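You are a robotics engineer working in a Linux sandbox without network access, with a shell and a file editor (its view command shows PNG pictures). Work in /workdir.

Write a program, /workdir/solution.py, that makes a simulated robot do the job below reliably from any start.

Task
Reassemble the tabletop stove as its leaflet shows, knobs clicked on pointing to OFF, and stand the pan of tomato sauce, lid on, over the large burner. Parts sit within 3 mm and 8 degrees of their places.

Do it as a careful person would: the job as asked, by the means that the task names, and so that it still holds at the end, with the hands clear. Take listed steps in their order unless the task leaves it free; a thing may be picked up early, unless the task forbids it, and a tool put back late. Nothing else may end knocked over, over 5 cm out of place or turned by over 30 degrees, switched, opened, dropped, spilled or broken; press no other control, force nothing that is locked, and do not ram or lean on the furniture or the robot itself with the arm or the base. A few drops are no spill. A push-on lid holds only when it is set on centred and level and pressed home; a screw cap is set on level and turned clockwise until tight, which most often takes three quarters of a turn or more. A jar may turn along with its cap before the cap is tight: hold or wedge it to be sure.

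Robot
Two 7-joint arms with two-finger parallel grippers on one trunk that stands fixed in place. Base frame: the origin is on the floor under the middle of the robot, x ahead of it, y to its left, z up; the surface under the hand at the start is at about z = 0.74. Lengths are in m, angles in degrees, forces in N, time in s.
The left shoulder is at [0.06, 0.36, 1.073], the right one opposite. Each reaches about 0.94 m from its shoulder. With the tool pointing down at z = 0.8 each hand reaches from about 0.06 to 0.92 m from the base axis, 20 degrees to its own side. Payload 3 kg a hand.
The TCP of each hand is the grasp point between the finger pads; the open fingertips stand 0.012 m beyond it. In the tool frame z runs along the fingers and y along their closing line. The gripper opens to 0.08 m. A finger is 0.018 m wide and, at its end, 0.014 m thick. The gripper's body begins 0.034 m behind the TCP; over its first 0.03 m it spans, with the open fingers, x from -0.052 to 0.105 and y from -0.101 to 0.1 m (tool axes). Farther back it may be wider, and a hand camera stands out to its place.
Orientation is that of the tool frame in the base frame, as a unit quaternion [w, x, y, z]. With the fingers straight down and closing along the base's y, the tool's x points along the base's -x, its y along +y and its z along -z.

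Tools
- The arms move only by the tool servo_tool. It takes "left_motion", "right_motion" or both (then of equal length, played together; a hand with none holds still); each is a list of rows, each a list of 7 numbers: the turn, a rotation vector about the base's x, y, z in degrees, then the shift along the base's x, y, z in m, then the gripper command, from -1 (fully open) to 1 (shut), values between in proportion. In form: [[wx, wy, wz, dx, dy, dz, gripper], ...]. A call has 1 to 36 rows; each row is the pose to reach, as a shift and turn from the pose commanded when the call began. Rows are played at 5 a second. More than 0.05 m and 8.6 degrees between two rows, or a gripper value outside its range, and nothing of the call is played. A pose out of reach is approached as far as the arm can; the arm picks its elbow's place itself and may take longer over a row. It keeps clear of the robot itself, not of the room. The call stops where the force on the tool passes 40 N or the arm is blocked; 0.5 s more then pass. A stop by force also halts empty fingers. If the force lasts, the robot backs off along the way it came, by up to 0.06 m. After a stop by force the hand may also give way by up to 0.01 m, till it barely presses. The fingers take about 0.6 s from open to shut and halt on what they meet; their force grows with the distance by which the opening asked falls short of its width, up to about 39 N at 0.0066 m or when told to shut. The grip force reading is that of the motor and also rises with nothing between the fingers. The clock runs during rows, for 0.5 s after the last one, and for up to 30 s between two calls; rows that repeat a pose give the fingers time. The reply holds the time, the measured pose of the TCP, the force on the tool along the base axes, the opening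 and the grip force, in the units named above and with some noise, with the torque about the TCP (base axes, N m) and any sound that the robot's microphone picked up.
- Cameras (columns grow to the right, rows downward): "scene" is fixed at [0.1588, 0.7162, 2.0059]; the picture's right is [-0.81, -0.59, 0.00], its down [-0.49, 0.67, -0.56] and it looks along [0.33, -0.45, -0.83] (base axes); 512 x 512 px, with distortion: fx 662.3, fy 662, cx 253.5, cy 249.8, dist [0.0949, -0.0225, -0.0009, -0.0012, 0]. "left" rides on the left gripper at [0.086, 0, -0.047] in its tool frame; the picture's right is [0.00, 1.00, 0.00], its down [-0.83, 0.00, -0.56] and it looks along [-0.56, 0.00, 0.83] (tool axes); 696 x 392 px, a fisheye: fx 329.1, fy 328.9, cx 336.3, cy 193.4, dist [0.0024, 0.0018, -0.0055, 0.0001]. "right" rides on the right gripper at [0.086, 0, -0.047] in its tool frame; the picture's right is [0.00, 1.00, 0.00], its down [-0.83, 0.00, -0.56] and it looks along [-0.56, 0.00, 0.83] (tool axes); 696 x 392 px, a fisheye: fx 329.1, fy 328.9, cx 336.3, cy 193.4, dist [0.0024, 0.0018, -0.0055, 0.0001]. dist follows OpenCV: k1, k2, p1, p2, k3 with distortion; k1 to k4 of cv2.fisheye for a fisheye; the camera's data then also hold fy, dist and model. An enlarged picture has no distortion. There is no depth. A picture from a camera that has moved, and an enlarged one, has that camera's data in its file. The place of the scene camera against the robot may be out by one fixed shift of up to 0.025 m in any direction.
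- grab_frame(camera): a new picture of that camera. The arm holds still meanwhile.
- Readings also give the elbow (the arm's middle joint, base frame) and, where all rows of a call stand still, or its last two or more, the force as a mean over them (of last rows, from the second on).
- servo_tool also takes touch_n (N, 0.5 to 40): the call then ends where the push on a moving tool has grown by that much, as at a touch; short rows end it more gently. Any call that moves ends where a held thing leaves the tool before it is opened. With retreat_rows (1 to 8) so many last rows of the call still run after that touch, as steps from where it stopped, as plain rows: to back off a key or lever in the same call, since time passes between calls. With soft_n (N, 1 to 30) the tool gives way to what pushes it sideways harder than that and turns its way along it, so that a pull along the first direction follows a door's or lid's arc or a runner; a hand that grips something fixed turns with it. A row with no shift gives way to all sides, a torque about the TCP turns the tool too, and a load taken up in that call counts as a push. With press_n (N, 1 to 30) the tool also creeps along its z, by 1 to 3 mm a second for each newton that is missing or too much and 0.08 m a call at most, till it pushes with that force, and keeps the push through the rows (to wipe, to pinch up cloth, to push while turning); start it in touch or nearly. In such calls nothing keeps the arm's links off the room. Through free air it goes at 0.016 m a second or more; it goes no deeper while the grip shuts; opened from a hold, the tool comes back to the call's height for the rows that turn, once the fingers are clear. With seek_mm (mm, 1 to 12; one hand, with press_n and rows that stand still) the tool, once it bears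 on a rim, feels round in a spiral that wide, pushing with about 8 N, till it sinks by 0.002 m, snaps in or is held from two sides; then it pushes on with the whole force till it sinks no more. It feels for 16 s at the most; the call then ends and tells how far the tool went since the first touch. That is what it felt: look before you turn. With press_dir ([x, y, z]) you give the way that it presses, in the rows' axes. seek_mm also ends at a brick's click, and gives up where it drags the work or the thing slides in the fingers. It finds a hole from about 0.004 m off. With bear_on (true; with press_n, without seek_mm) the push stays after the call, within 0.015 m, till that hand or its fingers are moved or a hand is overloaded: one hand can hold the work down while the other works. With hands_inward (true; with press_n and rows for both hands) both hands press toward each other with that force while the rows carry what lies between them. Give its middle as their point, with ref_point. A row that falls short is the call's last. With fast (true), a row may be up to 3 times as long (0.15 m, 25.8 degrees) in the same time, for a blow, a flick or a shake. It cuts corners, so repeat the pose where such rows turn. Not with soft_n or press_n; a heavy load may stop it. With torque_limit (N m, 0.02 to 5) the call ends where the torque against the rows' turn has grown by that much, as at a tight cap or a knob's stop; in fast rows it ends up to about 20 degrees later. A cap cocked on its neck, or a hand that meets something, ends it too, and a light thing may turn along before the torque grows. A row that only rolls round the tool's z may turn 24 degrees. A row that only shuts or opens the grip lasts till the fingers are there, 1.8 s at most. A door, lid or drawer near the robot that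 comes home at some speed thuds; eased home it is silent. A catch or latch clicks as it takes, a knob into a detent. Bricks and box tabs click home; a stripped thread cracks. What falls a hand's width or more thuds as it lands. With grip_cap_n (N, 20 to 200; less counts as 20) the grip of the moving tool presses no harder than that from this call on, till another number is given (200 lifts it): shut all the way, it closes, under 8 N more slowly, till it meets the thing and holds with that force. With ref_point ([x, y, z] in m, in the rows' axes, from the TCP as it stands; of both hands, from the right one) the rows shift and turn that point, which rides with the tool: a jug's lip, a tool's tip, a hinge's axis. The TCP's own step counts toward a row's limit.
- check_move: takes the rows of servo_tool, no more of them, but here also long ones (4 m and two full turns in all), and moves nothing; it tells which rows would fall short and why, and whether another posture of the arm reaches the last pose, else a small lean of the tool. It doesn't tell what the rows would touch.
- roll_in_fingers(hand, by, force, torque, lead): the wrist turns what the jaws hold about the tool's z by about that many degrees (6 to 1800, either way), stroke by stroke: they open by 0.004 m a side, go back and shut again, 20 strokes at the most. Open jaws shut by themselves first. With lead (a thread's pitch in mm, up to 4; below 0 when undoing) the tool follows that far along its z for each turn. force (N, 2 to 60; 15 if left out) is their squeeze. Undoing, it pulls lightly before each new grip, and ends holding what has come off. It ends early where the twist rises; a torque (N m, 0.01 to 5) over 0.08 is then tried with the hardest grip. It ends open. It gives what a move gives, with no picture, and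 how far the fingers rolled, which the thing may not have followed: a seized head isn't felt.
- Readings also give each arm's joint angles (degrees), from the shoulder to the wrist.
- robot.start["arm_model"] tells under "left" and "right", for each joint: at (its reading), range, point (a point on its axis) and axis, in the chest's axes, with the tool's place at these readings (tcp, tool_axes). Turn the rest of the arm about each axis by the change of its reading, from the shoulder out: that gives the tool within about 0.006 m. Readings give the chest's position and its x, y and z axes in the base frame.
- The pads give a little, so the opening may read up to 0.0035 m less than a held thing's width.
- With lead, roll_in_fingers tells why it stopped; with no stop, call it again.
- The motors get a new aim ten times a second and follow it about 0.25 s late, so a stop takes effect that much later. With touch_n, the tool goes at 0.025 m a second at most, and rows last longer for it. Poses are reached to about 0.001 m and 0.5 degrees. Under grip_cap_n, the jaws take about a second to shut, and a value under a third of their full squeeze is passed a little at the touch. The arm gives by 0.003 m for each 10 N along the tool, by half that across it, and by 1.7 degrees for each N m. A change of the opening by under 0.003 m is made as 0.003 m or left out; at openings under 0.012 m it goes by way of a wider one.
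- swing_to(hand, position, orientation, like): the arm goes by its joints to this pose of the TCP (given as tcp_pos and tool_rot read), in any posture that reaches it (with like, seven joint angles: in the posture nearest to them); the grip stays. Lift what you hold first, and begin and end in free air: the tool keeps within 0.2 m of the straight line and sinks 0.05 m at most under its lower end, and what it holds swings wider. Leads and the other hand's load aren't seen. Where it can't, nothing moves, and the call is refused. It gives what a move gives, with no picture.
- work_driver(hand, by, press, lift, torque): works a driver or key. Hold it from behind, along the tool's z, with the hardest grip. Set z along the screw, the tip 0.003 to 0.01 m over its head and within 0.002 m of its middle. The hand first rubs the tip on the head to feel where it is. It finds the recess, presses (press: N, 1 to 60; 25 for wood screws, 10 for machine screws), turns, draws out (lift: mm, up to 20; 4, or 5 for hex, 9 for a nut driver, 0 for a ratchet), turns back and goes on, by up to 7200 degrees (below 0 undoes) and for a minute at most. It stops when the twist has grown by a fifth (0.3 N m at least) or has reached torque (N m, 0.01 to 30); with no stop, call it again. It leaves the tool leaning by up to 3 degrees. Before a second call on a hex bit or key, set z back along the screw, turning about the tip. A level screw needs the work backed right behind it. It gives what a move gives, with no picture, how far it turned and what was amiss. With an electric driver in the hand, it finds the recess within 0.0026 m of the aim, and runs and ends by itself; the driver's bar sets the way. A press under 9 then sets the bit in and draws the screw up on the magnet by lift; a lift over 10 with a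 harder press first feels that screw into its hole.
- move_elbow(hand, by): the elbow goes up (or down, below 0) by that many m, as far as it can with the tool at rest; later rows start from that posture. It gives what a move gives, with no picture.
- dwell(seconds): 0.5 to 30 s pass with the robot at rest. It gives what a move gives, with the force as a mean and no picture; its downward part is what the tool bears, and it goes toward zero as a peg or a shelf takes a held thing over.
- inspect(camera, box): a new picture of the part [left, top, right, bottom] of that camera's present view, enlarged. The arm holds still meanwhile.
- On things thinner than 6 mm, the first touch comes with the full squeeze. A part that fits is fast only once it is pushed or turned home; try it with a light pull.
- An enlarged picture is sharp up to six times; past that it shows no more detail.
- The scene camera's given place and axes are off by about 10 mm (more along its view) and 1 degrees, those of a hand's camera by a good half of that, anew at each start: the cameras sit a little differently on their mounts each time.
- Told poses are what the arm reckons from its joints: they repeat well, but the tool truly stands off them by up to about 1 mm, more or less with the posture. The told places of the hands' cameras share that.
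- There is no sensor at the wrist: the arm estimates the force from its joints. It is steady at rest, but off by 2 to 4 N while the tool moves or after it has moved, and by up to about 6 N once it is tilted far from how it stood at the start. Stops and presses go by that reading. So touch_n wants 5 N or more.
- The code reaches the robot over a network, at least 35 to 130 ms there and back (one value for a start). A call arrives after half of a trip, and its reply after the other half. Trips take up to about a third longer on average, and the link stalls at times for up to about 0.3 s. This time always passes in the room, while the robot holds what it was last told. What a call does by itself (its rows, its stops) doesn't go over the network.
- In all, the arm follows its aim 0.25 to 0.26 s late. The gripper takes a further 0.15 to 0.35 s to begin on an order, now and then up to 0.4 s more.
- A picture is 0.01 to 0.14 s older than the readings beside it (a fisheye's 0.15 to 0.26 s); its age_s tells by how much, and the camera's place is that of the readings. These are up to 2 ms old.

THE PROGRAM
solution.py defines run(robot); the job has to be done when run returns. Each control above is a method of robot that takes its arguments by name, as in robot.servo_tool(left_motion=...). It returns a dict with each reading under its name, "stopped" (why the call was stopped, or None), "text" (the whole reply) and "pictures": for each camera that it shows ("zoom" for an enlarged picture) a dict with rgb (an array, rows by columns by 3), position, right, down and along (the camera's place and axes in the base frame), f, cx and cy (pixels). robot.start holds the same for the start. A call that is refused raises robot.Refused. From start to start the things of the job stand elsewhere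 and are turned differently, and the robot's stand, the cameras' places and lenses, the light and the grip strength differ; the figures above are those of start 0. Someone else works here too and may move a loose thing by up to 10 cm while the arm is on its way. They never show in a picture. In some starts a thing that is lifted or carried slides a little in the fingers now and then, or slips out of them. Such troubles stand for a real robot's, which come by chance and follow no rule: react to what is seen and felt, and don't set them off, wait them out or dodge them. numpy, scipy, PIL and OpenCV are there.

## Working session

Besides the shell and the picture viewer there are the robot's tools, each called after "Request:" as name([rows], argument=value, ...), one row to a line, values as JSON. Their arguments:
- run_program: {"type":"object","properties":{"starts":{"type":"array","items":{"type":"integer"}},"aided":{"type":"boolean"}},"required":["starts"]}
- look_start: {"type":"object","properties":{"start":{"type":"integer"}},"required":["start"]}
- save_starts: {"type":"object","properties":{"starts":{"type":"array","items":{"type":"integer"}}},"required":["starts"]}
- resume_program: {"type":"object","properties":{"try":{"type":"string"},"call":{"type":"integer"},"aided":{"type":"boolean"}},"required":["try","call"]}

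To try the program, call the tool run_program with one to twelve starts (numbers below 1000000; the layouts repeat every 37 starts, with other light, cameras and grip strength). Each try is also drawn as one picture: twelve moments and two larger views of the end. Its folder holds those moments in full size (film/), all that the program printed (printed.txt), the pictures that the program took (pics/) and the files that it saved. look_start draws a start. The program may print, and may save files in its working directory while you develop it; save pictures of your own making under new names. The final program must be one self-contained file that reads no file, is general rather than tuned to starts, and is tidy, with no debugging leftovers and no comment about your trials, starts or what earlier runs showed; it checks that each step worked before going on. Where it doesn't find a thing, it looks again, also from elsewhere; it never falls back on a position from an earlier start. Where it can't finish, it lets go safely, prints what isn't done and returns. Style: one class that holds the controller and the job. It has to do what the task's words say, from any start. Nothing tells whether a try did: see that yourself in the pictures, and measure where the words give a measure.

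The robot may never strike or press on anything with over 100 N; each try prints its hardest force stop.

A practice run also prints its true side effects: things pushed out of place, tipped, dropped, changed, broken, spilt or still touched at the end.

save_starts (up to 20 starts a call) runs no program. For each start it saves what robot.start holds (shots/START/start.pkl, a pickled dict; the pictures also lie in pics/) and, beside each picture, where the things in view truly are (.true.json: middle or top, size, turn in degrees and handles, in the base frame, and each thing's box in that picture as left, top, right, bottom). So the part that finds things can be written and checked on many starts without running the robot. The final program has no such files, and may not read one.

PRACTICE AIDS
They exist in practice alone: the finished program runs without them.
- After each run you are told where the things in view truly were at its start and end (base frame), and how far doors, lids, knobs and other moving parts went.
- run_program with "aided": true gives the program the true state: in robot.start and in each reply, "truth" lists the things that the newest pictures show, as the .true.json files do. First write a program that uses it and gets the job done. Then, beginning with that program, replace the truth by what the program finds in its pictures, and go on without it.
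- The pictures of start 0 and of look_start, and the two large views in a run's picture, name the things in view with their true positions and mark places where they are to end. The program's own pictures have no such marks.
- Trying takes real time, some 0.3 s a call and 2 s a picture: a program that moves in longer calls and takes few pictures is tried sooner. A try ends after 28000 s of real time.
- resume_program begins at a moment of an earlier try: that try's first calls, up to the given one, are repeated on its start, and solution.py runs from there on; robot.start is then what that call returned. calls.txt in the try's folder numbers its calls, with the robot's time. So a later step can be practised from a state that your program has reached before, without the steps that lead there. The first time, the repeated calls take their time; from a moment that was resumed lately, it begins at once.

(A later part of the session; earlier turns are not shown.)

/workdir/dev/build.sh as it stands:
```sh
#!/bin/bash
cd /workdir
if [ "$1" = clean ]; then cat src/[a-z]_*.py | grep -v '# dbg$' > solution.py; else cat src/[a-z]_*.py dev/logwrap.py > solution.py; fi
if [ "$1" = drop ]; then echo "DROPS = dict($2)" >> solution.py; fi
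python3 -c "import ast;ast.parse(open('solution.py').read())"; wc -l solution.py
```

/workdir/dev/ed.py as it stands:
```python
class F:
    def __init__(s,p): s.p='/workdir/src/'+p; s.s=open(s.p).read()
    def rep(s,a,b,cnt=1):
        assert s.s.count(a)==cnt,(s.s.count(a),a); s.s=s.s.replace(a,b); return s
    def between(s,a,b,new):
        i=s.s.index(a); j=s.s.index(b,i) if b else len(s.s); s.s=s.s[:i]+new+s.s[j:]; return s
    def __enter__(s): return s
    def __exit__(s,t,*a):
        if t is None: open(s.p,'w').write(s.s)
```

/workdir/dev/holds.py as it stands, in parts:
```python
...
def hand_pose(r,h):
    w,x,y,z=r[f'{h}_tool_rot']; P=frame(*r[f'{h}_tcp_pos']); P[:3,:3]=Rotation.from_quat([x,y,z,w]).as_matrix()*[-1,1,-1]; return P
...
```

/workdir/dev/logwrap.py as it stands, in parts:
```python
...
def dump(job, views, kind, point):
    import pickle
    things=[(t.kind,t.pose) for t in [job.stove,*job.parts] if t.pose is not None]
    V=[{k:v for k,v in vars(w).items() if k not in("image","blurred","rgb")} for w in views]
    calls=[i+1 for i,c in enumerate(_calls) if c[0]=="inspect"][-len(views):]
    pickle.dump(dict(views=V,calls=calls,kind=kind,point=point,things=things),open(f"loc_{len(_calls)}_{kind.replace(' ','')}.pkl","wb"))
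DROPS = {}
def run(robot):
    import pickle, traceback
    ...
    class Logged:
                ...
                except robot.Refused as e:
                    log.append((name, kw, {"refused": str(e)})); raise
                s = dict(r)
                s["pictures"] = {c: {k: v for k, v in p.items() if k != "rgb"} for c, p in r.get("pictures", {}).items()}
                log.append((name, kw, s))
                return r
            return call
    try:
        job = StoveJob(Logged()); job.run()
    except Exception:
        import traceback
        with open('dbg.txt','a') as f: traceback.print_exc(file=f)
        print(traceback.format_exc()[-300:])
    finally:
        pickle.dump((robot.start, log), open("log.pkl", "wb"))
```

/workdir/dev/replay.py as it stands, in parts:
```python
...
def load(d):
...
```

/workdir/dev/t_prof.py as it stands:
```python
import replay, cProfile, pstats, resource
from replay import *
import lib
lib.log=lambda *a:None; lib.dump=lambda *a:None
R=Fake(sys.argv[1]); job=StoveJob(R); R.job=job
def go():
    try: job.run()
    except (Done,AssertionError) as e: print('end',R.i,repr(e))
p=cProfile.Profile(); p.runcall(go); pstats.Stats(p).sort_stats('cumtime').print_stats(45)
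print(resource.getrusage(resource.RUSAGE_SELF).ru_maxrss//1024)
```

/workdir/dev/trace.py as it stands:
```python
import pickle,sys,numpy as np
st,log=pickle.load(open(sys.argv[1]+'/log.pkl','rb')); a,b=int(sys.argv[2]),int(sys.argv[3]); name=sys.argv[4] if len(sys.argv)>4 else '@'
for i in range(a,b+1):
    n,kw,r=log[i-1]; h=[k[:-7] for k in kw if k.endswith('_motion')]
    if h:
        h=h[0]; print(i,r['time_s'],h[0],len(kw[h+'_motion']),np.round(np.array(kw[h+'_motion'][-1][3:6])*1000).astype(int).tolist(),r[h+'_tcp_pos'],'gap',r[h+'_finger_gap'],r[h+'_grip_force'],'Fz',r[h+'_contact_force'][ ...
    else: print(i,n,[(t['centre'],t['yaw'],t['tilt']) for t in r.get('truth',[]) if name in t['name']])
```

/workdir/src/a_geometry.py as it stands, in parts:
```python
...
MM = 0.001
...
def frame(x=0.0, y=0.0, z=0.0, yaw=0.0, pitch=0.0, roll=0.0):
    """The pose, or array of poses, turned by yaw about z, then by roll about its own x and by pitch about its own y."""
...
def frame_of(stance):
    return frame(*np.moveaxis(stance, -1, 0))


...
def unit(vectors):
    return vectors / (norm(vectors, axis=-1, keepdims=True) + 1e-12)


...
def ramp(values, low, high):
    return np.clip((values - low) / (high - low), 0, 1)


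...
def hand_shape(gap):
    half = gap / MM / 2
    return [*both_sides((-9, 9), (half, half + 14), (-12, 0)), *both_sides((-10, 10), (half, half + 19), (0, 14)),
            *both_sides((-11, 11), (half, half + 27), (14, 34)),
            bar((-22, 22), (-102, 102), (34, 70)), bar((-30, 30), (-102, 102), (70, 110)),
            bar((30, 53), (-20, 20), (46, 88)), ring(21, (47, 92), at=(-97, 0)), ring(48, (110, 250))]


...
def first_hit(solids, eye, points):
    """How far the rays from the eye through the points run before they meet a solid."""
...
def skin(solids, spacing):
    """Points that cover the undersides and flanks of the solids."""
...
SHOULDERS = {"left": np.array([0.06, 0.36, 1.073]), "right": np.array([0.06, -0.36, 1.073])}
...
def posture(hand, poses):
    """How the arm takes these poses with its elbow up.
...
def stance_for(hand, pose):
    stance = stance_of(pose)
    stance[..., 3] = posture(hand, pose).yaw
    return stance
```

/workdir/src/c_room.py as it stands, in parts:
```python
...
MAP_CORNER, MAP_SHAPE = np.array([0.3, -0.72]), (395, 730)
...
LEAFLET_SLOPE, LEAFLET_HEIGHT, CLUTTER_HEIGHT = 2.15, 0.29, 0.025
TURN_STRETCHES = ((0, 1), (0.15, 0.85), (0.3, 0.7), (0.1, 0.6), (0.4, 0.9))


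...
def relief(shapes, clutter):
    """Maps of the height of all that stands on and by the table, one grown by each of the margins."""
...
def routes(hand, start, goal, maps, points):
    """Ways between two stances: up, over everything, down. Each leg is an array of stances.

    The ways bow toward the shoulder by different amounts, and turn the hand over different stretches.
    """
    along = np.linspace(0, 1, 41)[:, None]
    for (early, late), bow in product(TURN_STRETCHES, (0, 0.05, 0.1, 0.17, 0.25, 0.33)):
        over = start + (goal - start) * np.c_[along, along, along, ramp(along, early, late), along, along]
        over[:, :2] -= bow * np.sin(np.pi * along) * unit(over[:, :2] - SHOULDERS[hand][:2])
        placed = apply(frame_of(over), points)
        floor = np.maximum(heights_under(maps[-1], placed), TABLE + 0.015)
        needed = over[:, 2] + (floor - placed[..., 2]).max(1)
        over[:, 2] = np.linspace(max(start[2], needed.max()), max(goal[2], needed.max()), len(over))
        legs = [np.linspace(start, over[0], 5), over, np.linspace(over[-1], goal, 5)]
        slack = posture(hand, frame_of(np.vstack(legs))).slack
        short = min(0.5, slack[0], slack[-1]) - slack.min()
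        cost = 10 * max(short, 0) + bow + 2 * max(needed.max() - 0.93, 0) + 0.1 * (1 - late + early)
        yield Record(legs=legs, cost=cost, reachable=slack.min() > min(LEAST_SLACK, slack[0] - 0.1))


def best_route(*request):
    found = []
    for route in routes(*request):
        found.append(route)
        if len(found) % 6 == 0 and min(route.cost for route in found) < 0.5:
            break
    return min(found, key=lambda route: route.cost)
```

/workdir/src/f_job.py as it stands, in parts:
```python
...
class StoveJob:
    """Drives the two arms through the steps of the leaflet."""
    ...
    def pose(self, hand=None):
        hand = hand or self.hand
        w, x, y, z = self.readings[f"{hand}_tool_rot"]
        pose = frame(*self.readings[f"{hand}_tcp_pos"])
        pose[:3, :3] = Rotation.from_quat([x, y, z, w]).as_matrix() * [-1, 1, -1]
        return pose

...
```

```bash
cd /workdir/dev; cat > /tmp/e.py <<'EOF'
import sys; sys.path.insert(0,'/workdir/dev')
from ed import F
with F('a_geometry.py') as f:
    f.between('def first_hit(','def skin(','''def first_hit(solids, eye, points):
    """How far the rays from the eye through the points run before they meet a solid."""
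    def slab(start, way, limits):
        one, other = (limits[0] - start) / way, (limits[1] - start) / way
        return np.minimum(one, other), np.maximum(one, other)

    def disc(start, way, radius):
        a, b = way[0] ** 2 + way[1] ** 2, start[:2] @ way[:2]
        square = b * b - a * (start[:2] @ start[:2] - radius ** 2)
        root = np.sqrt(np.maximum(square, 0))
        return np.where(square > 0, (-b - root) / a, np.inf), (root - b) / a

    rays, nearest = unit(points - eye).T, np.full(len(points), np.inf)
    for solid in solids:
        start, way = (eye - solid.pose[:3, 3]) @ solid.pose[:3, :3], solid.pose[:3, :3].T @ rays + 1e-12
        enter, leave = slab(start[2], way[2], solid.z)
        if solid.radius:
            spans = [disc(start, way, min(solid.radius, solid.top))]
        else:
            spans = [slab(start[0], way[0], solid.x), slab(start[1], way[1], solid.y)]
        for into, out in spans:
            enter, leave = np.maximum(enter, into), np.minimum(leave, out)
        if solid.radius and solid.bore:
            into, out = disc(start, way, solid.bore)
            enter = np.where((into < enter) & (enter < out), out, enter)
        nearest = np.minimum(nearest, np.where((0 < enter) & (enter <= leave), enter, np.inf))
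    return nearest


''')
EOF
python3 /tmp/e.py; python3 t_prof.py ../runs/020_start207 | cut -c1-110 | sed 's#/workdir/src/##' | head -24; sed -n '/^\[14[0-9]\]/,/^\[158\]/p' ../runs/019_start113/dbg.txt | head -20; python3 trace.py ../runs/019_start113 148 156
```

```text
The stove is assembled and the lidded pan stands on it.
         45493505 function calls (45341117 primitive calls) in 129.589 seconds

   Ordered by: cumulative time
   List reduced from 520 to 45 due to restriction <45>

   ncalls  tottime  percall  cumtime  percall filename:lineno(function)
        1    0.000    0.000  129.589  129.589 /workdir/dev/t_prof.py:6(go)
        1    0.000    0.000  129.589  129.589 f_job.py:734(run)
        7    0.000    0.000  129.512   18.502 f_job.py:703(complete)
       20    0.001    0.000  129.511    6.476 f_job.py:683(advance)
        1    0.005    0.005   50.381   50.381 f_job.py:255(survey)
     9019    2.304    0.000   48.953    0.005 b_vision.py:54(outline)
       19    0.012    0.001   38.571    2.030 f_job.py:667(carry)
       19    0.008    0.000   35.213    1.853 f_job.py:630(choose)
      126    0.109    0.001   33.644    0.267 e_plan.py:66(plan_carry)
        1    0.018    0.018   32.867   32.867 f_job.py:278(detect)
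       53    0.002    0.000   31.520    0.595 d_find.py:110(settle)
      671    0.929    0.001   31.180    0.046 b_vision.py:122(fit)
     1733    0.449    0.000   28.398    0.016 e_plan.py:46(effort)
     2580    0.021    0.000   27.283    0.011 e_plan.py:75(<genexpr>)
    16162    7.309    0.000   27.093    0.002 a_geometry.py:166(edges)
307481/155174    0.094    0.000   26.619    0.000 {built-in method builtins.max}
       40    0.000    0.000   26.574    0.664 b_vision.py:94(best_turn)
[141]    above [882.1 304.9 739.5 -38.1   0. ] 0.86 287 
[142]    short 0.3 off [-0.6  0.3] push 1.2
[143]    close [881.9 304.8 739.9 -38.1   0.2] 0.7 269 off [-0.5 -0.2 -0.3]
[144]    gap 0.0488 of 0.05
[149]    hold [-0.2  0.1  0.1] [ 0.1 -0.1  0.2] 0.79 256
[151]    short -0.1 off [-0.2  0.5] push 4.3
[154] 371s medium crown [419.8 400.5 740.  -48.9   0. ] -> place left [-39.  -0.   0.] [ 0.619 -0.113  0.82   5.993 -0.02  -0.034] 1.7
[154] TROUBLE the left arm cannot reach where it should go
[172] found medium cap [ 811.2 -206.7  739.7   -0.     0. ] 0.94 0.79
[172] found large cap [ 788.9 -114.4  739.6   -0.     0. ] 0.94 0.78
[172] found knob [ 477.3 -447.7  739.6   23.4    0. ] 0.94 0.71
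[172] found knob [ 500.1 -381.1  739.6   33.3    0. ] 0.92 0.7
[172] found lid [ 681.3 -484.7  740.6    0.     0. ] 0.87 0.69
[172] found small cap [ 755.3 -294.   739.5   -0.     0. ] 0.95 0.67
[172] found medium crown [420.1 401.  740.2 -49.1   0. ] 0.79 0.51
[172] found knob [ 427.2 -372.1  739.6  -37.1    0. ] 0.93 0.49
[172] found stand [830.9 184.6 739.7   6.7   0.1] 0.92 0.44
[172] found stand [542.8 387.7 739.7  85.5   0. ] 0.93 0.43
[172] found stand [604.6 217.2 740.   83.2   0. ] 0.93 0.43
[172] found pan [ 916.6 -440.9  739.8 -113.7    0. ] 0.69 0.33
148 362.4 l 4 [0, -1, -49] [0.4183, 0.4072, 0.7711] gap 0.0488 33.0 Fz -1.8  
149 inspect []
150 363.9 l 1 [0, 1, -4] [0.4188, 0.4086, 0.7672] gap 0.0488 33.5 Fz -1.4  
151 366.6 l 10 [0, 0, -12] [0.4183, 0.4088, 0.7566] gap 0.0488 33.0 Fz 2.9  
152 368.6 l 3 [0, 0, 0] [0.4184, 0.4089, 0.7566] gap 0.0569 0.0 Fz -0.6  
153 369.9 l 3 [0, 0, 20] [0.4181, 0.4089, 0.7757] gap 0.0569 0.0 Fz -1.5  
154 371.4 l 4 [0, 0, 50] [0.4177, 0.4085, 0.8253] gap 0.0569 0.0 Fz -0.7  
155 374.0 l 3 [0, 0, 0] [0.4178, 0.4085, 0.8252] gap 0.0648 0.1 Fz -0.5  
156 375.2 l 3 [0, 0, 20] [0.4176, 0.4081, 0.8451] gap 0.0648 0.1 Fz -0.3  
```

```bash
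cd /workdir/dev; cat > t_route.py <<'EOF'
from holds import *
st,L=load('../runs/019_start113'); P=hand_pose(L[153][2],'left'); a=stance_for('left',P); b=stance_for('left',frame(0.42,0.40,0.825,-39,0)); print(a,b)
maps=relief([],np.zeros(MAP_SHAPE))
for r in routes('left',a,b,maps,skin(hand_shape(0.06),6*MM)):
    s=posture('left',frame_of(np.vstack(r.legs))); k=s.slack.argmin(); print(round(r.cost,2),r.reachable,s.slack.min().round(2),np.vstack(r.legs)[k].round(2),norm(s.wrist[k]-SHOULDERS['left']).round(3))
EOF
python3 t_route.py | head -14
```

```text
[  0.418   0.408   0.825 100.525  40.283  -0.2  ] [  0.42    0.4     0.825 -39.      0.      0.   ]
9.7 False -0.47 [  0.42   0.4    0.83 -28.54   3.02  -0.02] 0.286
10.64 False -0.56 [  0.41   0.4    0.83 -28.54   3.02  -0.02] 0.274
11.55 False -0.65 [  0.4    0.4    0.83 -28.54   3.02  -0.02] 0.263
66.3 False -6.11 [ 0.25  0.38  0.83 20.3  17.12 -0.09] 0.174
143.4 False -13.82 [ 0.17  0.37  0.83 23.79 18.13 -0.09] 0.097
193.92 False -18.86 [ 0.13  0.37  0.83  9.83 14.1  -0.07] 0.046
10.3 False -0.53 [  0.42   0.4    0.83 -39.     3.02  -0.02] 0.285
11.25 False -0.62 [  0.41   0.4    0.83 -39.     3.02  -0.02] 0.273
12.16 False -0.7 [  0.4    0.4    0.83 -39.     3.02  -0.02] 0.262
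65.78 False -6.06 [ 0.25  0.38  0.83 15.81 17.12 -0.09] 0.174
142.94 False -13.77 [ 0.17  0.37  0.83 20.8  18.13 -0.09] 0.097
202.66 False -19.73 [ 0.12  0.37  0.83  5.85 15.11 -0.08] 0.038
10.33 False -0.53 [  0.42   0.4    0.83 -39.     3.02  -0.02] 0.285
```

```bash
cd /workdir/dev; cat > /tmp/e.py <<'EOF'
import sys; sys.path.insert(0,'/workdir/dev')
from ed import F
with F('c_room.py') as f:
    f.rep('''TURN_STRETCHES = ((0, 1), (0.15, 0.85), (0.3, 0.7), (0.1, 0.6), (0.4, 0.9))
''','''BOWS = (0, 0.05, 0.1, 0.17, 0.25, 0.33, -0.1)
TURN_STRETCHES = ((0, 1), (0.15, 0.85), (0.3, 0.7), (0.1, 0.6), (0.4, 0.9))
LEAN_STRETCHES = ((0, 1), (0.25, 0.75))
''')
    f.rep('''    The ways bow toward the shoulder by different amounts, and turn the hand over different stretches.''','''    The ways bow toward the shoulder by different amounts, and turn and lean the hand over different stretches.''')
    f.rep('''    for (early, late), bow in product(TURN_STRETCHES, (0, 0.05, 0.1, 0.17, 0.25, 0.33)):
        over = start + (goal - start) * np.c_[along, along, along, ramp(along, early, late), along, along]
''','''    for leaning, turning, bow in product(LEAN_STRETCHES, TURN_STRETCHES, BOWS):
        over = start + (goal - start) * np.c_[along, along, along, ramp(along, *turning), ramp(along, *leaning), along]
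''')
    f.rep('''+ bow + 2 * max(needed.max() - 0.93, 0) + 0.1 * (1 - late + early)''','''+ abs(bow) + 2 * max(needed.max() - 0.93, 0) - 0.1 * (np.ptp(turning) + np.ptp(leaning) - 2)''')
    f.rep('len(found) % 6 == 0','len(found) % len(BOWS) == 0')
EOF
python3 /tmp/e.py;  python3 t_route.py | sort -n | head -4
```

```text
[  0.418   0.408   0.825 100.525  40.283  -0.2  ] [  0.42    0.4     0.825 -39.      0.      0.   ]
0.15 True 0.51 [ 0.5   0.41  0.83  2.86  4.03 -0.06] 0.371
0.24 True 0.5 [ 0.5   0.41  0.83 16.81  4.03 -0.06] 0.371
0.32 True 0.49 [ 0.5   0.41  0.83 -9.1   4.03 -0.06] 0.371
```

```bash
cd /workdir; python3 - <<'EOF'
s=open('dev/logwrap.py').read()
s=s.replace('''    try:
        job = StoveJob(Logged()); job.run()''','''    if DROPS.get("misturn"):
        plain, done = StoveJob.slide_in, []
        def slide_in(self, place):
            if "crown" not in place.kind or place.kind in done: return plain(self, place)
            done.append(place.kind); pose = place.pose; place.pose = pose @ frame(yaw=rnd.choice([-1, 1]) * rnd.uniform(6, 10)); log_("MISTURN")
            try: return plain(self, place)
            finally: place.pose = pose
        StoveJob.slide_in = slide_in
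    try:
        job = StoveJob(Logged()); job.run()''')
s=s.replace('DROPS = {}','DROPS = {}\nlog_ = log')
s=s.replace('''        pickle.dump((robot.start, log)''','''        import resource, time; log_("peak MB", resource.getrusage(resource.RUSAGE_SELF).ru_maxrss // 1024, "cpu", round(time.process_time()))
        pickle.dump((robot.start, log)''')
open('dev/logwrap.py','w').write(s)
EOF
dev/build.sh drop "misturn=1"
```

```text
1746 solution.py
```

Request:
run_program(starts=[210,211,212,213], aided=true)

```text
start 210: the program ran to its end; ended at 621 s after 312 calls; force stops 0; side effects: none; picture: runs/021_start210/film.png
truly, at the start (base frame, m): tabletop stove middle [0.64, -0.104, 0.779], turned -87.0 degrees; mixer tube middle [0.829, 0.081, 0.755], turned -119.0 degrees; large burner crown middle [0.728, 0.34, 0.749], turned -86.0 degrees; large flame cap middle [0.803, -0.108, 0.745], turned -90.0 degrees; pan stand middle [0.608, 0.225, 0.766], turned -91.0 degrees; mixer tube middle [0.782, -0.051, 0.755], turned -96.0 degrees; medium burner crown middle [0.9, 0.24, 0.749], turned -152.0 degrees; medium flame cap middle [0.819, -0.223, 0.745], turned -101.0 degrees; pan stand middle [0.753, 0.21, 0.766], turned -83.0 degrees; mixer tube middle [0.828, 0.009, 0.755], turned -63.0 degrees; small burner crown middle [0.913, 0.334, 0.749], turned -63.0 degrees; small flame cap middle [0.82, -0.313, 0.745], turned -83.0 degrees; pan stand middle [0.585, 0.391, 0.766], turned -104.0 degrees; small sauce pan middle [0.835, -0.505, 0.762], turned -94.0 degrees; pan lid middle [0.675, -0.43, 0.759], turned -91.0 degrees; control knob middle [0.447, -0.304, 0.752], turned -69.0 degrees
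truly, at the end (base frame, m): tabletop stove middle [0.64, -0.104, 0.779], turned -87.0 degrees; mixer tube middle [0.662, 0.042, 0.809], turned -112.0 degrees; large burner crown middle [0.658, 0.042, 0.815], turned -87.0 degrees; large flame cap middle [0.803, -0.108, 0.745], turned -90.0 degrees; pan stand middle [0.608, 0.225, 0.766], turned -91.0 degrees; mixer tube middle [0.4, 0.34, 0.755], turned -88.0 degrees; medium burner crown middle [0.664, -0.102, 0.815], turned -83.0 degrees; medium flame cap middle [0.819, -0.223, 0.745], turned -101.0 degrees; pan stand middle [0.753, 0.21, 0.766], turned -83.0 degrees; mixer tube middle [0.668, -0.103, 0.809], turned -49.0 degrees; small burner crown middle [0.396, 0.338, 0.764], turned -73.0 degrees; small flame cap middle [0.82, -0.313, 0.745], turned -83.0 degrees; pan stand middle [0.585, 0.391, 0.766], turned -104.0 degrees; small sauce pan middle [0.835, -0.505, 0.762], turned -94.0 degrees; pan lid middle [0.675, -0.43, 0.759], turned -91.0 degrees; control knob middle [0.447, -0.304, 0.752], turned -69.0 degrees
Setback: the large crown does not go into its place.
Setback: the large crown slipped out of the fingers.
Setback: the small crown does not go into its place.
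Setback: something is in the way of the small crown.
Setback: something is in the way of the small crown.
Setback: something is in the way of the small crown.
Setback: something is in the way of the small crown.
Setback: something is in the way of the small crown.
Setback: something is in the way of the small crown.
Not done. Still to be fitted: small crown, large cap, medium cap, small cap, knob, knob, knob, stand, stand, stand, pan, lid.

start 211: the program ran to its end; ended at 1855 s after 891 calls; force stops 0; side effects: none; picture: runs/021_start211/film.png
truly, at the start (base frame, m): tabletop stove middle [0.592, -0.12, 0.779], turned -82.0 degrees; mixer tube middle [0.795, 0.097, 0.755], turned -107.0 degrees; large burner crown middle [0.686, 0.35, 0.749], turned -77.0 degrees; large flame cap middle [0.806, -0.111, 0.745], turned -89.0 degrees; pan stand middle [0.582, 0.209, 0.766], turned -110.0 degrees; mixer tube middle [0.758, 0.089, 0.755], turned -120.0 degrees; medium burner crown middle [0.887, 0.319, 0.749], turned -86.0 degrees; medium flame cap middle [0.798, -0.208, 0.745], turned -101.0 degrees; pan stand middle [0.755, 0.2, 0.766], turned -100.0 degrees; mixer tube middle [0.767, -0.006, 0.755], turned -109.0 degrees; small burner crown middle [0.8, 0.325, 0.749], turned -53.0 degrees; small flame cap middle [0.797, -0.299, 0.745], turned -127.0 degrees; pan stand middle [0.562, 0.384, 0.766], turned -95.0 degrees; small sauce pan middle [0.847, -0.493, 0.762], turned -97.0 degrees; pan lid middle [0.677, -0.45, 0.759], turned -90.0 degrees; control knob middle [0.56, -0.393, 0.752], turned -77.0 degrees
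truly, at the end (base frame, m): tabletop stove middle [0.592, -0.12, 0.779], turned -82.0 degrees; mixer tube middle [0.62, -0.116, 0.809], turned -87.0 degrees; large burner crown middle [0.478, 0.259, 0.749], turned -81.0 degrees; large flame cap middle [0.806, -0.111, 0.745], turned -89.0 degrees; pan stand middle [0.582, 0.209, 0.766], turned -110.0 degrees; mixer tube middle [0.599, 0.028, 0.809], turned -113.0 degrees; medium burner crown middle [0.398, 0.22, 0.749], turned -84.0 degrees; medium flame cap middle [0.8, -0.209, 0.745], turned -85.0 degrees; pan stand middle [0.755, 0.2, 0.766], turned -100.0 degrees; mixer tube middle [0.64, -0.259, 0.809], turned -61.0 degrees; small burner crown middle [0.417, -0.242, 0.749], turned -77.0 degrees; small flame cap middle [0.805, -0.292, 0.745], turned -135.0 degrees; pan stand middle [0.562, 0.384, 0.766], turned -95.0 degrees; small sauce pan middle [0.847, -0.493, 0.762], turned -97.0 degrees; pan lid middle [0.677, -0.45, 0.759], turned -90.0 degrees; control knob middle [0.56, -0.393, 0.752], turned -77.0 degrees
Setback: the large crown does not go into its place.
Setback: something has been moved.
Setback: the medium crown does not go into its place.
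Setback: something has been moved.
Setback: the place for the medium cap is not where it was.
Setback: the place for the medium cap is not where it was.
Setback: the place for the medium cap is not where it was.
Setback: the place for the small cap is not where it was.
Setback: the place for the medium cap is not where it was.
Setback: the place for the medium cap is not where it was.
Setback: the place for the small cap is not where it was.
Setback: the place for the medium cap is not where it was.
Setback: the place for the medium cap is not where it was.
Setback: the small cap slipped out of the fingers.
Not done. Still to be fitted: large crown, medium crown, small crown, large cap, medium cap, small cap, knob, knob, knob, stand, stand, stand, pan, lid.

start 212: the program ran to its end; ended at 1533 s after 861 calls; force stops 0; side effects: none; picture: runs/021_start212/film.png
truly, at the start (base frame, m): tabletop stove middle [0.594, -0.126, 0.779], turned -84.0 degrees; mixer tube middle [0.8, 0.097, 0.755], turned -54.0 degrees; large burner crown middle [0.723, 0.339, 0.749], turned -82.0 degrees; large flame cap middle [0.773, -0.135, 0.745], turned -95.0 degrees; pan stand middle [0.61, 0.198, 0.766], turned -86.0 degrees; mixer tube middle [0.781, 0.055, 0.755], turned -64.0 degrees; medium burner crown middle [0.925, 0.33, 0.749], turned -159.0 degrees; medium flame cap middle [0.768, -0.226, 0.745], turned -89.0 degrees; pan stand middle [0.834, 0.199, 0.766], turned -82.0 degrees; mixer tube middle [0.807, 0.005, 0.755], turned -98.0 degrees; small burner crown middle [0.824, 0.358, 0.749], turned -43.0 degrees; small flame cap middle [0.819, -0.313, 0.745], turned -85.0 degrees; pan stand middle [0.591, 0.401, 0.766], turned -74.0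 degrees; small sauce pan middle [0.817, -0.507, 0.763], turned -91.0 degrees; pan lid middle [0.677, -0.45, 0.759], turned -90.0 degrees; control knob middle [0.533, -0.393, 0.752], turned -72.0 degrees
truly, at the end (base frame, m): tabletop stove middle [0.594, -0.126, 0.779], turned -84.0 degrees; mixer tube middle [0.608, 0.021, 0.809], turned -54.0 degrees; large burner crown middle [0.604, 0.021, 0.815], turned -67.0 degrees; large flame cap middle [0.773, -0.135, 0.745], turned -95.0 degrees; pan stand middle [0.61, 0.198, 0.766], turned -86.0 degrees; mixer tube middle [0.622, -0.123, 0.809], turned -69.0 degrees; medium burner crown middle [0.925, 0.33, 0.749], turned -159.0 degrees; medium flame cap middle [0.768, -0.226, 0.745], turned -89.0 degrees; pan stand middle [0.834, 0.199, 0.766], turned -82.0 degrees; mixer tube middle [0.836, -0.255, 0.747], turned -170.0 degrees; small burner crown middle [0.632, -0.268, 0.815], turned -84.0 degrees; small flame cap middle [0.819, -0.313, 0.745], turned -85.0 degrees; pan stand middle [0.591, 0.401, 0.766], turned -74.0 degrees; small sauce pan middle [0.817, -0.507, 0.763], turned -91.0 degrees; pan lid middle [0.677, -0.45, 0.759], turned -90.0 degrees; control knob middle [0.533, -0.393, 0.752], turned -72.0 degrees
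Setback: the small crown does not go into its place.
Setback: the small crown slipped out of the fingers.
Setback: the small crown does not go into its place.
Setback: the small crown does not go into its place.
Setback: the small crown does not go into its place.
Setback: the right arm cannot reach where it should go.
Setback: the small crown does not go into its place.
Setback: the small crown does not go into its place.
Setback: the small crown does not go into its place.
Setback: the small crown does not go into its place.
Not done. Still to be fitted: medium crown, large cap, medium cap, small cap, knob, knob, knob, stand, stand, stand, pan, lid.

start 213: the program ran to its end; ended at 369 s after 194 calls; force stops 0; side effects: none; picture: runs/021_start213/film.png
truly, at the start (base frame, m): tabletop stove middle [0.63, -0.098, 0.779], turned -87.0 degrees; mixer tube middle [0.837, -0.015, 0.755], turned -64.0 degrees; large burner crown middle [0.724, 0.284, 0.749], turned -94.0 degrees; large flame cap middle [0.801, -0.089, 0.745], turned -76.0 degrees; pan stand middle [0.564, 0.215, 0.766], turned -85.0 degrees; mixer tube middle [0.773, 0.042, 0.755], turned -97.0 degrees; medium burner crown middle [0.868, 0.335, 0.749], turned -140.0 degrees; medium flame cap middle [0.798, -0.179, 0.745], turned -93.0 degrees; pan stand middle [0.85, 0.203, 0.766], turned -90.0 degrees; mixer tube middle [0.773, 0.008, 0.755], turned -84.0 degrees; small burner crown middle [0.779, 0.361, 0.749], turned -18.0 degrees; small flame cap middle [0.816, -0.262, 0.745], turned -78.0 degrees; pan stand middle [0.566, 0.403, 0.766], turned -100.0 degrees; small sauce pan middle [0.877, -0.5, 0.762], turned -122.0 degrees; pan lid middle [0.677, -0.45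, 0.759], turned -90.0 degrees; control knob middle [0.49, -0.359, 0.752], turned -102.0 degrees
truly, at the end (base frame, m): tabletop stove middle [0.63, -0.098, 0.779], turned -87.0 degrees; mixer tube middle [0.665, -0.242, 0.809], turned -61.0 degrees; large burner crown middle [0.422, 0.217, 0.749], turned 41.0 degrees; large flame cap middle [0.801, -0.089, 0.745], turned -76.0 degrees; pan stand middle [0.564, 0.215, 0.766], turned -85.0 degrees; mixer tube middle [0.419, 0.22, 0.755], turned 41.0 degrees; medium burner crown middle [0.868, 0.335, 0.749], turned -140.0 degrees; medium flame cap middle [0.798, -0.179, 0.745], turned -93.0 degrees; pan stand middle [0.85, 0.203, 0.766], turned -90.0 degrees; mixer tube middle [0.658, -0.097, 0.809], turned -82.0 degrees; small burner crown middle [0.779, 0.361, 0.749], turned -18.0 degrees; small flame cap middle [0.816, -0.262, 0.745], turned -78.0 degrees; pan stand middle [0.566, 0.403, 0.766], turned -100.0 degrees; small sauce pan middle [0.877, -0.5, 0.762], turned -122.0 degrees; pan lid middle [0.677, -0.45, 0.759], turned -90.0 degrees; control knob middle [0.49, -0.359, 0.752], turned -102.0 degrees
Setback: the large crown does not go into its place.
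Setback: something is in the way of the large crown.
Setback: something is in the way of the large crown.
Setback: something is in the way of the large crown.
Setback: something is in the way of the large crown.
Setback: something is in the way of the large crown.
Setback: something is in the way of the large crown.
Setback: something is in the way of the large crown.
Setback: something is in the way of the large crown.
Setback: something is in the way of the large crown.
Setback: there is nowhere to stand the large crown.
Setback: there is nowhere to stand the large crown.
Setback: there is nowhere to stand the large crown.
Setback: there is nowhere to stand the large crown.
Not done. Still to be fitted: large crown, medium crown, small crown, large cap, medium cap, small cap, knob, knob, knob, stand, stand, stand, pan, lid.
```

```bash
cd /workdir; f(){ grep -v "base \[\| found \| still \|! the force" runs/$1/dbg.txt | sed -n "/MISTURN/,\$p" | head -$2 | cut -c1-135; echo; }; f 021_start213 22; f 021_start210 75; f 021_start211 150
```

```text
[109] MISTURN
[111]    short 5.7 off [ 1.4 -0.4] push 2.0
[113]    hold [ 1.1 -0.  -0.1] [ 0.1 12.   0.3] 0.74 290
[115]    short 5.7 off [ 1.5 -0.1] push 0.0
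[117]    hold [ 1.1  0.  -0.1] [ 0.1 12.1  0.4] 0.74 290
[117] TROUBLE the large crown does not go into its place
[122]    hold [ 0. -0. -0.] [-0.  0. -0.] 0.73 290
[124]    short 10.2 off [0.4 0.3] push 0.2
[124] TROUBLE something is in the way of the large crown
[129]    hold [-0.1  0.  -0. ] [ 0.  -0.1 -0. ] 0.76 290
[131]    short 10.1 off [ 0.5 -0.5] push 0.1
[131] TROUBLE something is in the way of the large crown
[137]    hold [-0.1 -0.  -0. ] [0.  0.  0.1] 0.75 290
[139]    short 10.0 off [ 0.3 -0.4] push 1.4
[139] TROUBLE something is in the way of the large crown
[144]    hold [ 0.  0. -0.] [-0.  -0.  -0.1] 0.78 290
[146]    short 9.8 off [0.5 0.4] push 0.5
[146] TROUBLE something is in the way of the large crown
[152]    hold [-0.1 -0.  -0. ] [ 0.  -0.2  0. ] 0.75 290
[154]    short 10.0 off [ 0.3 -0.2] push -0.2
[154] TROUBLE something is in the way of the large crown
[159]    hold [-0.  0.  0.] [ 0. -0. -0.] 0.73 290

[112] MISTURN
[114]    short 7.2 off [ 0.7 -0.1] push 1.8
[116]    hold [ 1.1 -0.1 -0.2] [ 1.2 11.4 -1.2] 0.71 285
[118]    short 6.3 off [ 0.8 -0.1] push -0.6
[120]    hold [ 1.5 -0.1 -0.5] [ 0.7 13.  -3.2] 0.72 275
[120] TROUBLE the large crown does not go into its place
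[123]    ! the held thing left the tool; the commanded p thud
[123] TROUBLE the large crown slipped out of the fingers
[148] 325s large crown [736.3 298.7 740.   82.1   0. ] -> place left [82.  4.  0.] [0.663 0.042 0.821 2.683 3.976 0.006] 1.7
[151]    above [737.4 299.8 740.2   9.7   0. ] 0.76 331 turned
[151] 339s large crown [737.4 299.8 740.2   9.7   0. ] -> place left [60. 25.  0.] [ 0.665  0.046  0.823 52.683 24.98  -0.014] 2.6
[153]    above [737.2 299.3 739.9   9.6   0. ] 0.75 343 
[154]    short -0.1 off [ 0.1 -0.3] push 1.6
[155]    close [736.8 299.2 740.3   9.8   0.1] 0.82 334 off [-0.4  0.5  0.4]
[156]    gap 0.0591 of 0.06
[160]    hold [ 0.  -0.1 -0.1] [-0.   0.2 -0.2] 0.79 324
[162]    hold [ 0. -0.  0.] [-0. -0. -0.] 0.79 324
[164]    short 16.7 off [0.1 0.7] push 1.3
[166]    hold [ 1.  -0.2 -0.1] [ 1.1  9.1 -0.6] 0.74 325
[168]    short 0.1 off [ 0.4 -0.2] push 4.6
[172]    CHECK large crown [ 0.7 -0.1 -0.1] [-0.2 -0.2 -0.2] 0.72 310
[172] 372s medium crown [901.8 235.3 740.  -61.9   0. ] -> stopover left [168.  20.   0.] [   0.418   -0.123    0.756 -127.213   20.   
[176]    above [902.7 236.2 740.3 -61.9   0. ] 0.76 290 
[177]    short 0.3 off [-0.2  0. ] push -1.3
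[178]    close [902.4 236.  740.3 -62.1   0. ] 0.81 268 off [ 0.2  0.2 -0.3]
[179]    gap 0.0489 of 0.05
[184]    hold [-0.  -0.1  0.1] [-0.1 -0.1 -0.1] 0.83 251
[186]    short 0.3 off [0.1 0.1] push 4.2
[189] 416s medium crown [ 420.1 -119.8  740.     3.     0. ] -> place left [-37.  -0.   0.] [  0.669  -0.104   0.82  -37.213  -0.02    
[191]    above [ 420.2 -120.5  740.1    3.     0. ] 0.66 303 
[192]    short -0.1 off [-0.4  0.2] push 1.7
[193]    close [ 420.3 -120.2  740.1    3.2    0. ] 0.8 274 off [0.3 0.4 0.1]
[194]    gap 0.0491 of 0.05
[198]    hold [-0.2 -0.1  0.3] [-0.3 -0.1 -0.4] 0.68 263
[200]    hold [-0.1 -0.   0.1] [-0.  -0.   0.1] 0.67 263
[200] MISTURN
[202]    short 6.7 off [ 1.8 -1.5] push 9.1
[205]    hold [ 1.2 -0.   0.1] [ 0.4 12.3 -2.4] 0.72 238
[207]    short 1.1 off [0.7 1.2] push 1.5
[212]    CHECK medium crown [0.1 1.2 0. ] [-0.2  0.1  4.3] 0.65 271
[212] 454s small crown [916.9 335.1 740.   26.4   0. ] -> stopover left [-154.   30.    0.] [   0.416    0.036    0.757 -132.402   30. 
[215]    above [917.  335.9 739.6  26.7   0. ] 0.85 251 
[216]    short 0.8 off [ 0.2 -0.3] push 1.9
[217]    close [917.2 335.8 740.4  26.8   0.1] 0.86 231 off [-0. -0. -0.]
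[218]    gap 0.0389 of 0.04
[223]    hold [ 0.1 -0.1 -0. ] [-0.2  0.1  0.4] 0.82 222
[225]    short 0.4 off [ 0.3 -0. ] push 1.2
[228] 492s small crown [420.3  40.  740.   47.6   0. ] -> place right [ 8. -0.  0.] [  0.675  -0.248   0.82  -37.402  -0.015  -0.003] 1
[232]    above [420.6  40.3 739.9  46.6   0. ] 0.72 262 
[233]    short 0.1 off [-0.1  0.7] push 0.9
[234]    close [420.7  40.3 739.9  46.8   0.1] 0.79 235 off [ 0.1 -0.7 -0.1]
[235]    gap 0.0389 of 0.04
[239]    hold [-0.1  0.2  0. ] [ 0.2 -0.  -0.1] 0.72 216
[241]    hold [-0.  0.  0.] [0.  0.  0.1] 0.71 214
[241] MISTURN
[243]    short 7.8 off [ 1.4 -0.9] push 0.1
[245]    hold [ 0.6 -0.2  0.7] [-0.9 15.1 -3.2] 0.7 199
[247]    short 7.0 off [ 1.3 -1.2] push -1.4
[249]    hold [0.2 0.1 0. ] [ -1.8  -3.5 -12.2] 0.58 195
[251]    short 6.8 off [ 1.9 -0.2] push 1.9
[253]    hold [ 0.4 -0.  -0.2] [ 0.4 -0.5  1.3] 0.55 195
[254]    miss [ 3.4 -0.1 -0.7] [ 0.3 -0.5 -0. ]
[255]    short 6.2 off [ 0.6 -0.1] push 2.0
[257]    hold [1.4 0.1 0.3] [-0.5 11.3  2. ] 0.69 195
[257] TROUBLE the small crown does not go into its place
[262]    hold [-0.1 -0.2 -0. ] [0.4 0.5 1.5] 0.72 159
[264]    short 10.4 off [0.3 0.3] push -1.2
[264] TROUBLE something is in the way of the small crown
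[269]    hold [-0.  0. -0.] [0.2 0.  0.4] 0.74 150
[271]    short 10.6 off [0.4 0.6] push -1.1
[271] TROUBLE something is in the way of the small crown
[276]    hold [-0.3 -0.2  0.2] [ 1.6 -0.4  3.9] 0.78 158
[278]    short 10.8 off [-0.3  0.3] push -1.2
[278] TROUBLE something is in the way of the small crown
[283]    hold [-0.1  0.  -0. ] [0.3 0.2 0.2] 0.78 157

[118] MISTURN
[120]    short 2.2 off [-0.3 -1.1] push 1.5
[122]    hold [0.4 0.1 0.4] [-0.2  5.4  3.1] 0.69 268
[124]    short 4.7 off [ 0.5 -1.7] push 9.0
[127]    hold [0.2 0.  0. ] [0.1 1.4 0.9] 0.71 271
[129]    short 3.1 off [ 0.1 -0.6] push 7.3
[132]    hold [-0.  0.  0.] [ 0.  -0.2  0. ] 0.7 271
[134]    short 3.8 off [-0.1 -0.9] push 7.6
[137]    hold [1.7 0.1 0. ] [ 0.  -0.5  4.2] 0.71 269
[139]    short 3.4 off [-0.3  0.2] push 9.8
[142]    hold [ 2.1 -0.1 -0.1] [0.2 0.2 5.7] 0.68 264
[144]    short 2.7 off [0.3 2.6] push 8.0
[147]    hold [ 1.3 -0.1 -0.3] [ 0.2 -3.4  3.6] 0.68 268
[149]    short 1.6 off [ 0.3 -0.2] push 6.6
[152]    hold [ 0.2 -0.3 -0.2] [-0.5  0.2  4.6] 0.67 265
[154]    short 4.4 off [ 1.5 -1. ] push 8.5
[157]    hold [ 0.5 -0.2 -0.1] [ 0.3 -0.6  2.1] 0.69 264
[159]    short 6.2 off [-0.  -0.9] push 6.3
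[161]    hold [-0.5 -0.1  0.1] [ 0.3 -0.1  1.7] 0.71 262
[162]    miss [ 2.7 -2.7  0. ] [-0.4 -0.6  1.1]
[163]    short 8.6 off [-0.3 -4.1] push 1.9
[165]    hold [-0.2 -0.  -0. ] [0.  0.1 0.5] 0.7 264
[165] TROUBLE the large crown does not go into its place
[169]    hold [-0.  -0.1  0. ] [-0.1  0.1 -0.4] 0.76 263
[171]    short -0.4 off [0.2 0.2] push 4.9
[195] 375s large crown [421.2 181.2 740.    3.2   0. ] -> place right [-7.  4.  0.] [ 0.599  0.027  0.82  -1.752  3.95   0.005] 1.2
[197] unwind [-37.3, -18.7, 61.4, 126.4, 18.8, 63.8, 14.1]
[198]     to [3.4, -9.4, 24.0, 127.1, 5.2, 61.3, 24.4]
[201]    gone large crown 348 0.37
[201] TROUBLE something has been moved
[206] 397s large crown [419.7 180.9 740.   -4.2   0. ] -> place right [-4.  4.  0.] [ 0.599  0.028  0.82   8.248  3.95  -0.003] 1.2
[208]    above [418.6 180.8 738.7  -3.2   0. ] 0.67 349 
[209]    short -0.2 off [ 0.8 -0.2] push 0.9
[210]    close [418.9 180.6 738.1  -3.4   0.3] 0.76 319 off [-0.5 -0.1 -0.5]
[211]    gap 0.0595 of 0.06
[215]    hold [0.1 0.4 0. ] [-0.  -0.1  0.2] 0.64 312
[217]    hold [-0.1  0.   0. ] [ 0.1  0.2 -0.3] 0.64 312
[219]    short 0.8 off [0.4 0.3] push 3.3
[223]    CHECK large crown [ 0.8  0.1 -0. ] [ 0.1 -0.1  0.9] 0.57 313
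[223] 423s medium crown [ 890.8  318.5  740.  -165.1    0. ] -> place left [-175.   16.    0.] [ 0.623 -0.114  0.82  -1.536 15.935  0.0
[228]    above [891.4 318.8 739.6   3.2   0. ] 0.77 276 turned
[228] 438s medium crown [891.4 318.8 739.6   3.2   0. ] -> stopover left [-147.   25.   -0.] [   0.416   -0.083    0.757 -141.536   25.
[230]    above [891.4 319.2 739.6   3.7   0. ] 0.79 286 
[231]    short -0.5 off [ 0.1 -0.5] push 0.1
[232]    close [891.3 318.9 739.5   3.4   0.1] 0.85 233 off [-0.2 -0.3  0.4]
[233]    gap 0.0488 of 0.05
[238]    hold [ 0.1 -0.1  0. ] [-0.  -0.   0.2] 0.81 222
[240]    short -0.2 off [0.2 0.1] push 2.4
[243] 471s medium crown [420.3 -79.8 740.    8.8   0. ] -> place left [-1. -0.  0.] [ 0.62  -0.114  0.818 -1.536 -0.065  0.011] 1.3
[245]    above [419.9 -80.4 739.6   8.4   0. ] 0.69 305 
[246]    short -0.4 off [-0.3  0.1] push 2.4
[247]    close [419.9 -80.3 740.    8.5   0.1] 0.79 252 off [0.3 0.  0.8]
[249]    gap 0.0486 of 0.05
[253]    hold [ 0.4  0.  -0.3] [-0.2  0.1 -0.1] 0.72 254
[255]    hold [-0.  0.  0.] [0.1 0.  0. ] 0.69 253
[255] MISTURN
[257]    short 6.9 off [0.7 0.4] push 3.8
[259]    hold [1.  0.  0.2] [-0.7 11.6  0.8] 0.73 237
[260]    miss [-0.  -1.2  4.2] [-0.3  0.2  0.2]
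[261]    short 5.9 off [ 1.7 -0.5] push -4.1
[263]    hold [-0.4  0.1 -0.3] [0.5 1.9 0.5] 0.47 240
[265]    short 4.4 off [ 0.5 -1.1] push 7.8
[268]    hold [ 0.  0. -0.] [-0.1  0.2  1.3] 0.47 241
[270]    short 5.4 off [ 1.5 -0.3] push 9.9
[273]    hold [-0.2  0.1  0.1] [-0.4 -0.4  0.6] 0.44 242
[275]    short 6.5 off [-0.  -0.5] push 12.9
[278]    hold [-0.  -0.   0.2] [-0.6 -2.2  0.2] 0.42 241
[280]    short 4.8 off [ 0.7 -0.7] push 8.9
[283]    hold [-0.1 -0.1 -0.3] [ 0.4 -0.6  0.6] 0.44 240
[285]    short 4.7 off [ 0.  -0.6] push 2.4
[287]    hold [-0.1 -0.   0.4] [ 0.2 -0.2 -0.7] 0.49 240
[289]    short 6.8 off [1.1 0.4] push 1.3
[291]    hold [1.3 0.1 1.4] [ 0.   9.9 -0.2] 0.64 193
[291] TROUBLE the medium crown does not go into its place
[296]    hold [ 0.5 -0.2 -1.2] [ 0.   2.2 -0.5] 0.77 145
[298]    short -0.3 off [ 1.1 -0.6] push 3.5
[322] located tube [641.3 -97.5 809.7 -52.1  89.1] 0.76
[322] clear tube [641.3 -97.5 809.7 -52.1  89.1] 4 11.0
[322] 618s tube [641.3 -97.5 809.7 -52.1  89.1] -> away left [-143.  -27.    4.] [   0.474    0.056    0.815 -140.      64.       0.   
[326]    above [ 615.3 -118.   810.6  126.2   90.9] 0.81 81 turned
[327]    short 0.6 off [ 0.3 -0.4] push 0.7
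[328]    close [ 617.3 -116.7  812.1  126.2   90.6] 0.68 83 off [-1.5 -0.4  1.9]
[330]    gap 0.0128 of 0.014
[334]    hold [ 1.4 -0.  -1. ] [-0.   8.9 -0.7] 0.82 82
[336]    short 1.0 off [0.2 0.3] push 1.8
[340] unwind [131.3, 41.2, -130.0, 141.4, 32.3, 71.1, -18.2]
[341]     to [4.6, -25.6, 3.7, 143.3, 1.9, 62.3, 7.3]
[347] clear tube [482.5  63.6 789.3  89.8   0. ] 10 0.5
[347] 689s tube [482.5  63.6 789.3  89.8   0. ] -> away left [10. -0.  0.] [ 0.42  -0.04   0.766 10.    -0.     0.   ] 0.5
[350]    gone tube 81 0.37
[350] TROUBLE something has been moved
[359] located tube [478.7  60.7 789.4 115.8   0.3] 0.84
[359] clear tube [478.7  60.7 789.4 115.8   0.3] 10 0.5
[359] 716s tube [478.7  60.7 789.4 115.8   0.3] -> away left [-104.   -0.    0.] [   0.4      0.16     0.766 -100.      -0.       0.   
[361]    above [478.1  59.8 788.6 115.6   0.3] 0.81 81 
[362]    short -0.5 off [ 0.3 -0.7] push -0.4
[363]    close [478.4  60.5 789.4 115.6   0.2] 0.87 81 off [-1.2 -0.3  1.3]
[365]    gap 0.0131 of 0.014
[369]    hold [-0.1 -0.1  0.2] [-0.1  0.4 -0. ] 0.88 53
[371]    short -0.5 off [-0.2 -0.3] push -0.2
[374] 751s tube [399.8 159.8 740.  120.1   0. ] -> place left [150.  -0.   0.] [  0.62   -0.116   0.82  148.339   0.06   -0.054] 1.3
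[376]    above [399.9 160.3 739.1 120.1   0. ] 0.81 81 
[377]    short 0.3 off [-0.5  0. ] push 2.1
[378]    close [400.  160.  739.5 120.1   0. ] 0.88 81 off [-0.7 -0.   0.1]
[379]    gap 0.0131 of 0.014
[383]    hold [ 2.1 -0.2 -0.9] [ 0.4  3.  -0.3] 0.87 54
[385]    hold [-0. -0. -0.] [ 0.3  0.4 -0.1] 0.83 54
[387]    short -0.4 off [-0.8  0.1] push -0.6
[391]    CHECK tube [-0.2  0.3 -0.2] [ 0.   0.3 -0. ] 0.88 61
[391] 779s medium crown [ 423.1 -320.1  740.    24.     0. ] -> place left [14.  4.  0.] [ 0.621 -0.116  0.82  -1.667  3.928  0.018] 1.
[395]    above [ 422.1 -320.   739.9   23.7    0. ] 0.69 306 
[396]    short -0.6 off [ 0.4 -0.2] push 0.1
[397]    close [ 422.1 -319.9  739.8   23.3    0.2] 0.79 262 off [-0.4  0.4  0.5]
[398]    gap 0.0486 of 0.05
[402]    hold [ 0.1 -0.1 -0.1] [0.1 0.  0.2] 0.68 262
[404]    hold [-0.  0.  0.] [ 0. -0. -0.] 0.71 263
[406]    short 18.2 off [ 0.8 -0.4] push -0.1
[408]    hold [-0. -0.  0.] [-0.1 -0.  -0. ] 0.72 247
[410]    short 18.5 off [ 0.7 -0.8] push 0.2
[412]    hold [ 0. -0. -0.] [ 0. -0.  0.] 0.72 247
[414]    short 18.2 off [ 0.4 -0.8] push 0.3
[416]    hold [ 0. -0. -0.] [-0.  0. -0.] 0.71 246
[418]    short 0.6 off [-0.2 -0.3] push 6.3
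[422]    CHECK medium crown [-0.8 -0.2 -0. ] [ 0.1  0.2 -1.5] 0.61 272
[422] 827s small crown [803.3 327.5 740.   37.    0. ] -> stopover left [67. -0.  0.] [ 0.42   0.28   0.754 38.168 -0.     0.   ] 2.5
[425]    above [803.5 327.3 739.6  37.2   0. ] 0.71 261 
[426]    short 0.3 off [0.2 0.3] push 1.4
[427]    close [803.1 327.2 740.1  37.6   0.1] 0.8 226 off [-0.6  0.4  0.2]
[428]    gap 0.0389 of 0.04
[433]    hold [ 0.2 -0.1 -0.2] [ 0.  -0.2 -0.1] 0.77 199
[435]    short -0.2 off [0.3 0.6] push 1.7
[438] 860s small crown [420.4 280.6 740.    8.    0. ] -> place right [28.  4.  0.] [ 0.641 -0.259  0.82  28.168  3.933 -0.014] 1.5
[442]    above [420.2 279.5 738.7   7.2   0. ] 0.61 266 
[443]    short 0.5 off [ 0.4 -0.2] push -0.7
[444]    close [420.7 280.  737.2   7.8   0.4] 0.74 249 off [ 0.5  0.7 -2. ]
[446]    gap 0.0392 of 0.04
[450]    hold [-0.2  0.2  0.2] [-0.  -0.3 -0.6] 0.69 228
[452]    hold [-0.2 -0.   0.1] [-0.1  0.1  0.1] 0.68 229
[452] MISTURN
[454]    short 0.7 off [-0.3  1.8] push 6.0
[458]    CHECK small crown [0.  1.3 0.3] [-0.4 -0.1  5.4] 0.61 234
[465]    CHECK small crown [-0.   1.5  0.4] [-0.8 -0.4  2.5] 0.58 694
[465] 914s medium cap [ 798.5 -207.5  740.    -0.     0. ] -> place right [-20.   4.   0.] [  0.621  -0.119   0.833 -33.437   4.163  -0
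[466] unwind [-103.5, 12.1, 134.3, 126.7, -9.6, 62.0, 35.9]
[467]     to [2.6, -9.3, 24.9, 127.0, 4.5, 61.4, 25.1]
[470]    above [ 798.6 -207.1  737.4    0.     0. ] 0.9 91 
[471]    short 0.8 off [ 0.1 -0.3] push 1.0
[472]    close [ 797.8 -206.8  737.6   -0.     0.3] 0.83 90 off [-1.   0.2 -0.6]
[474]    gap 0.0486 of 0.05
[478]    hold [0.4 0.2 0.3] [-0.3  0.2 -0.3] 0.83 79
```

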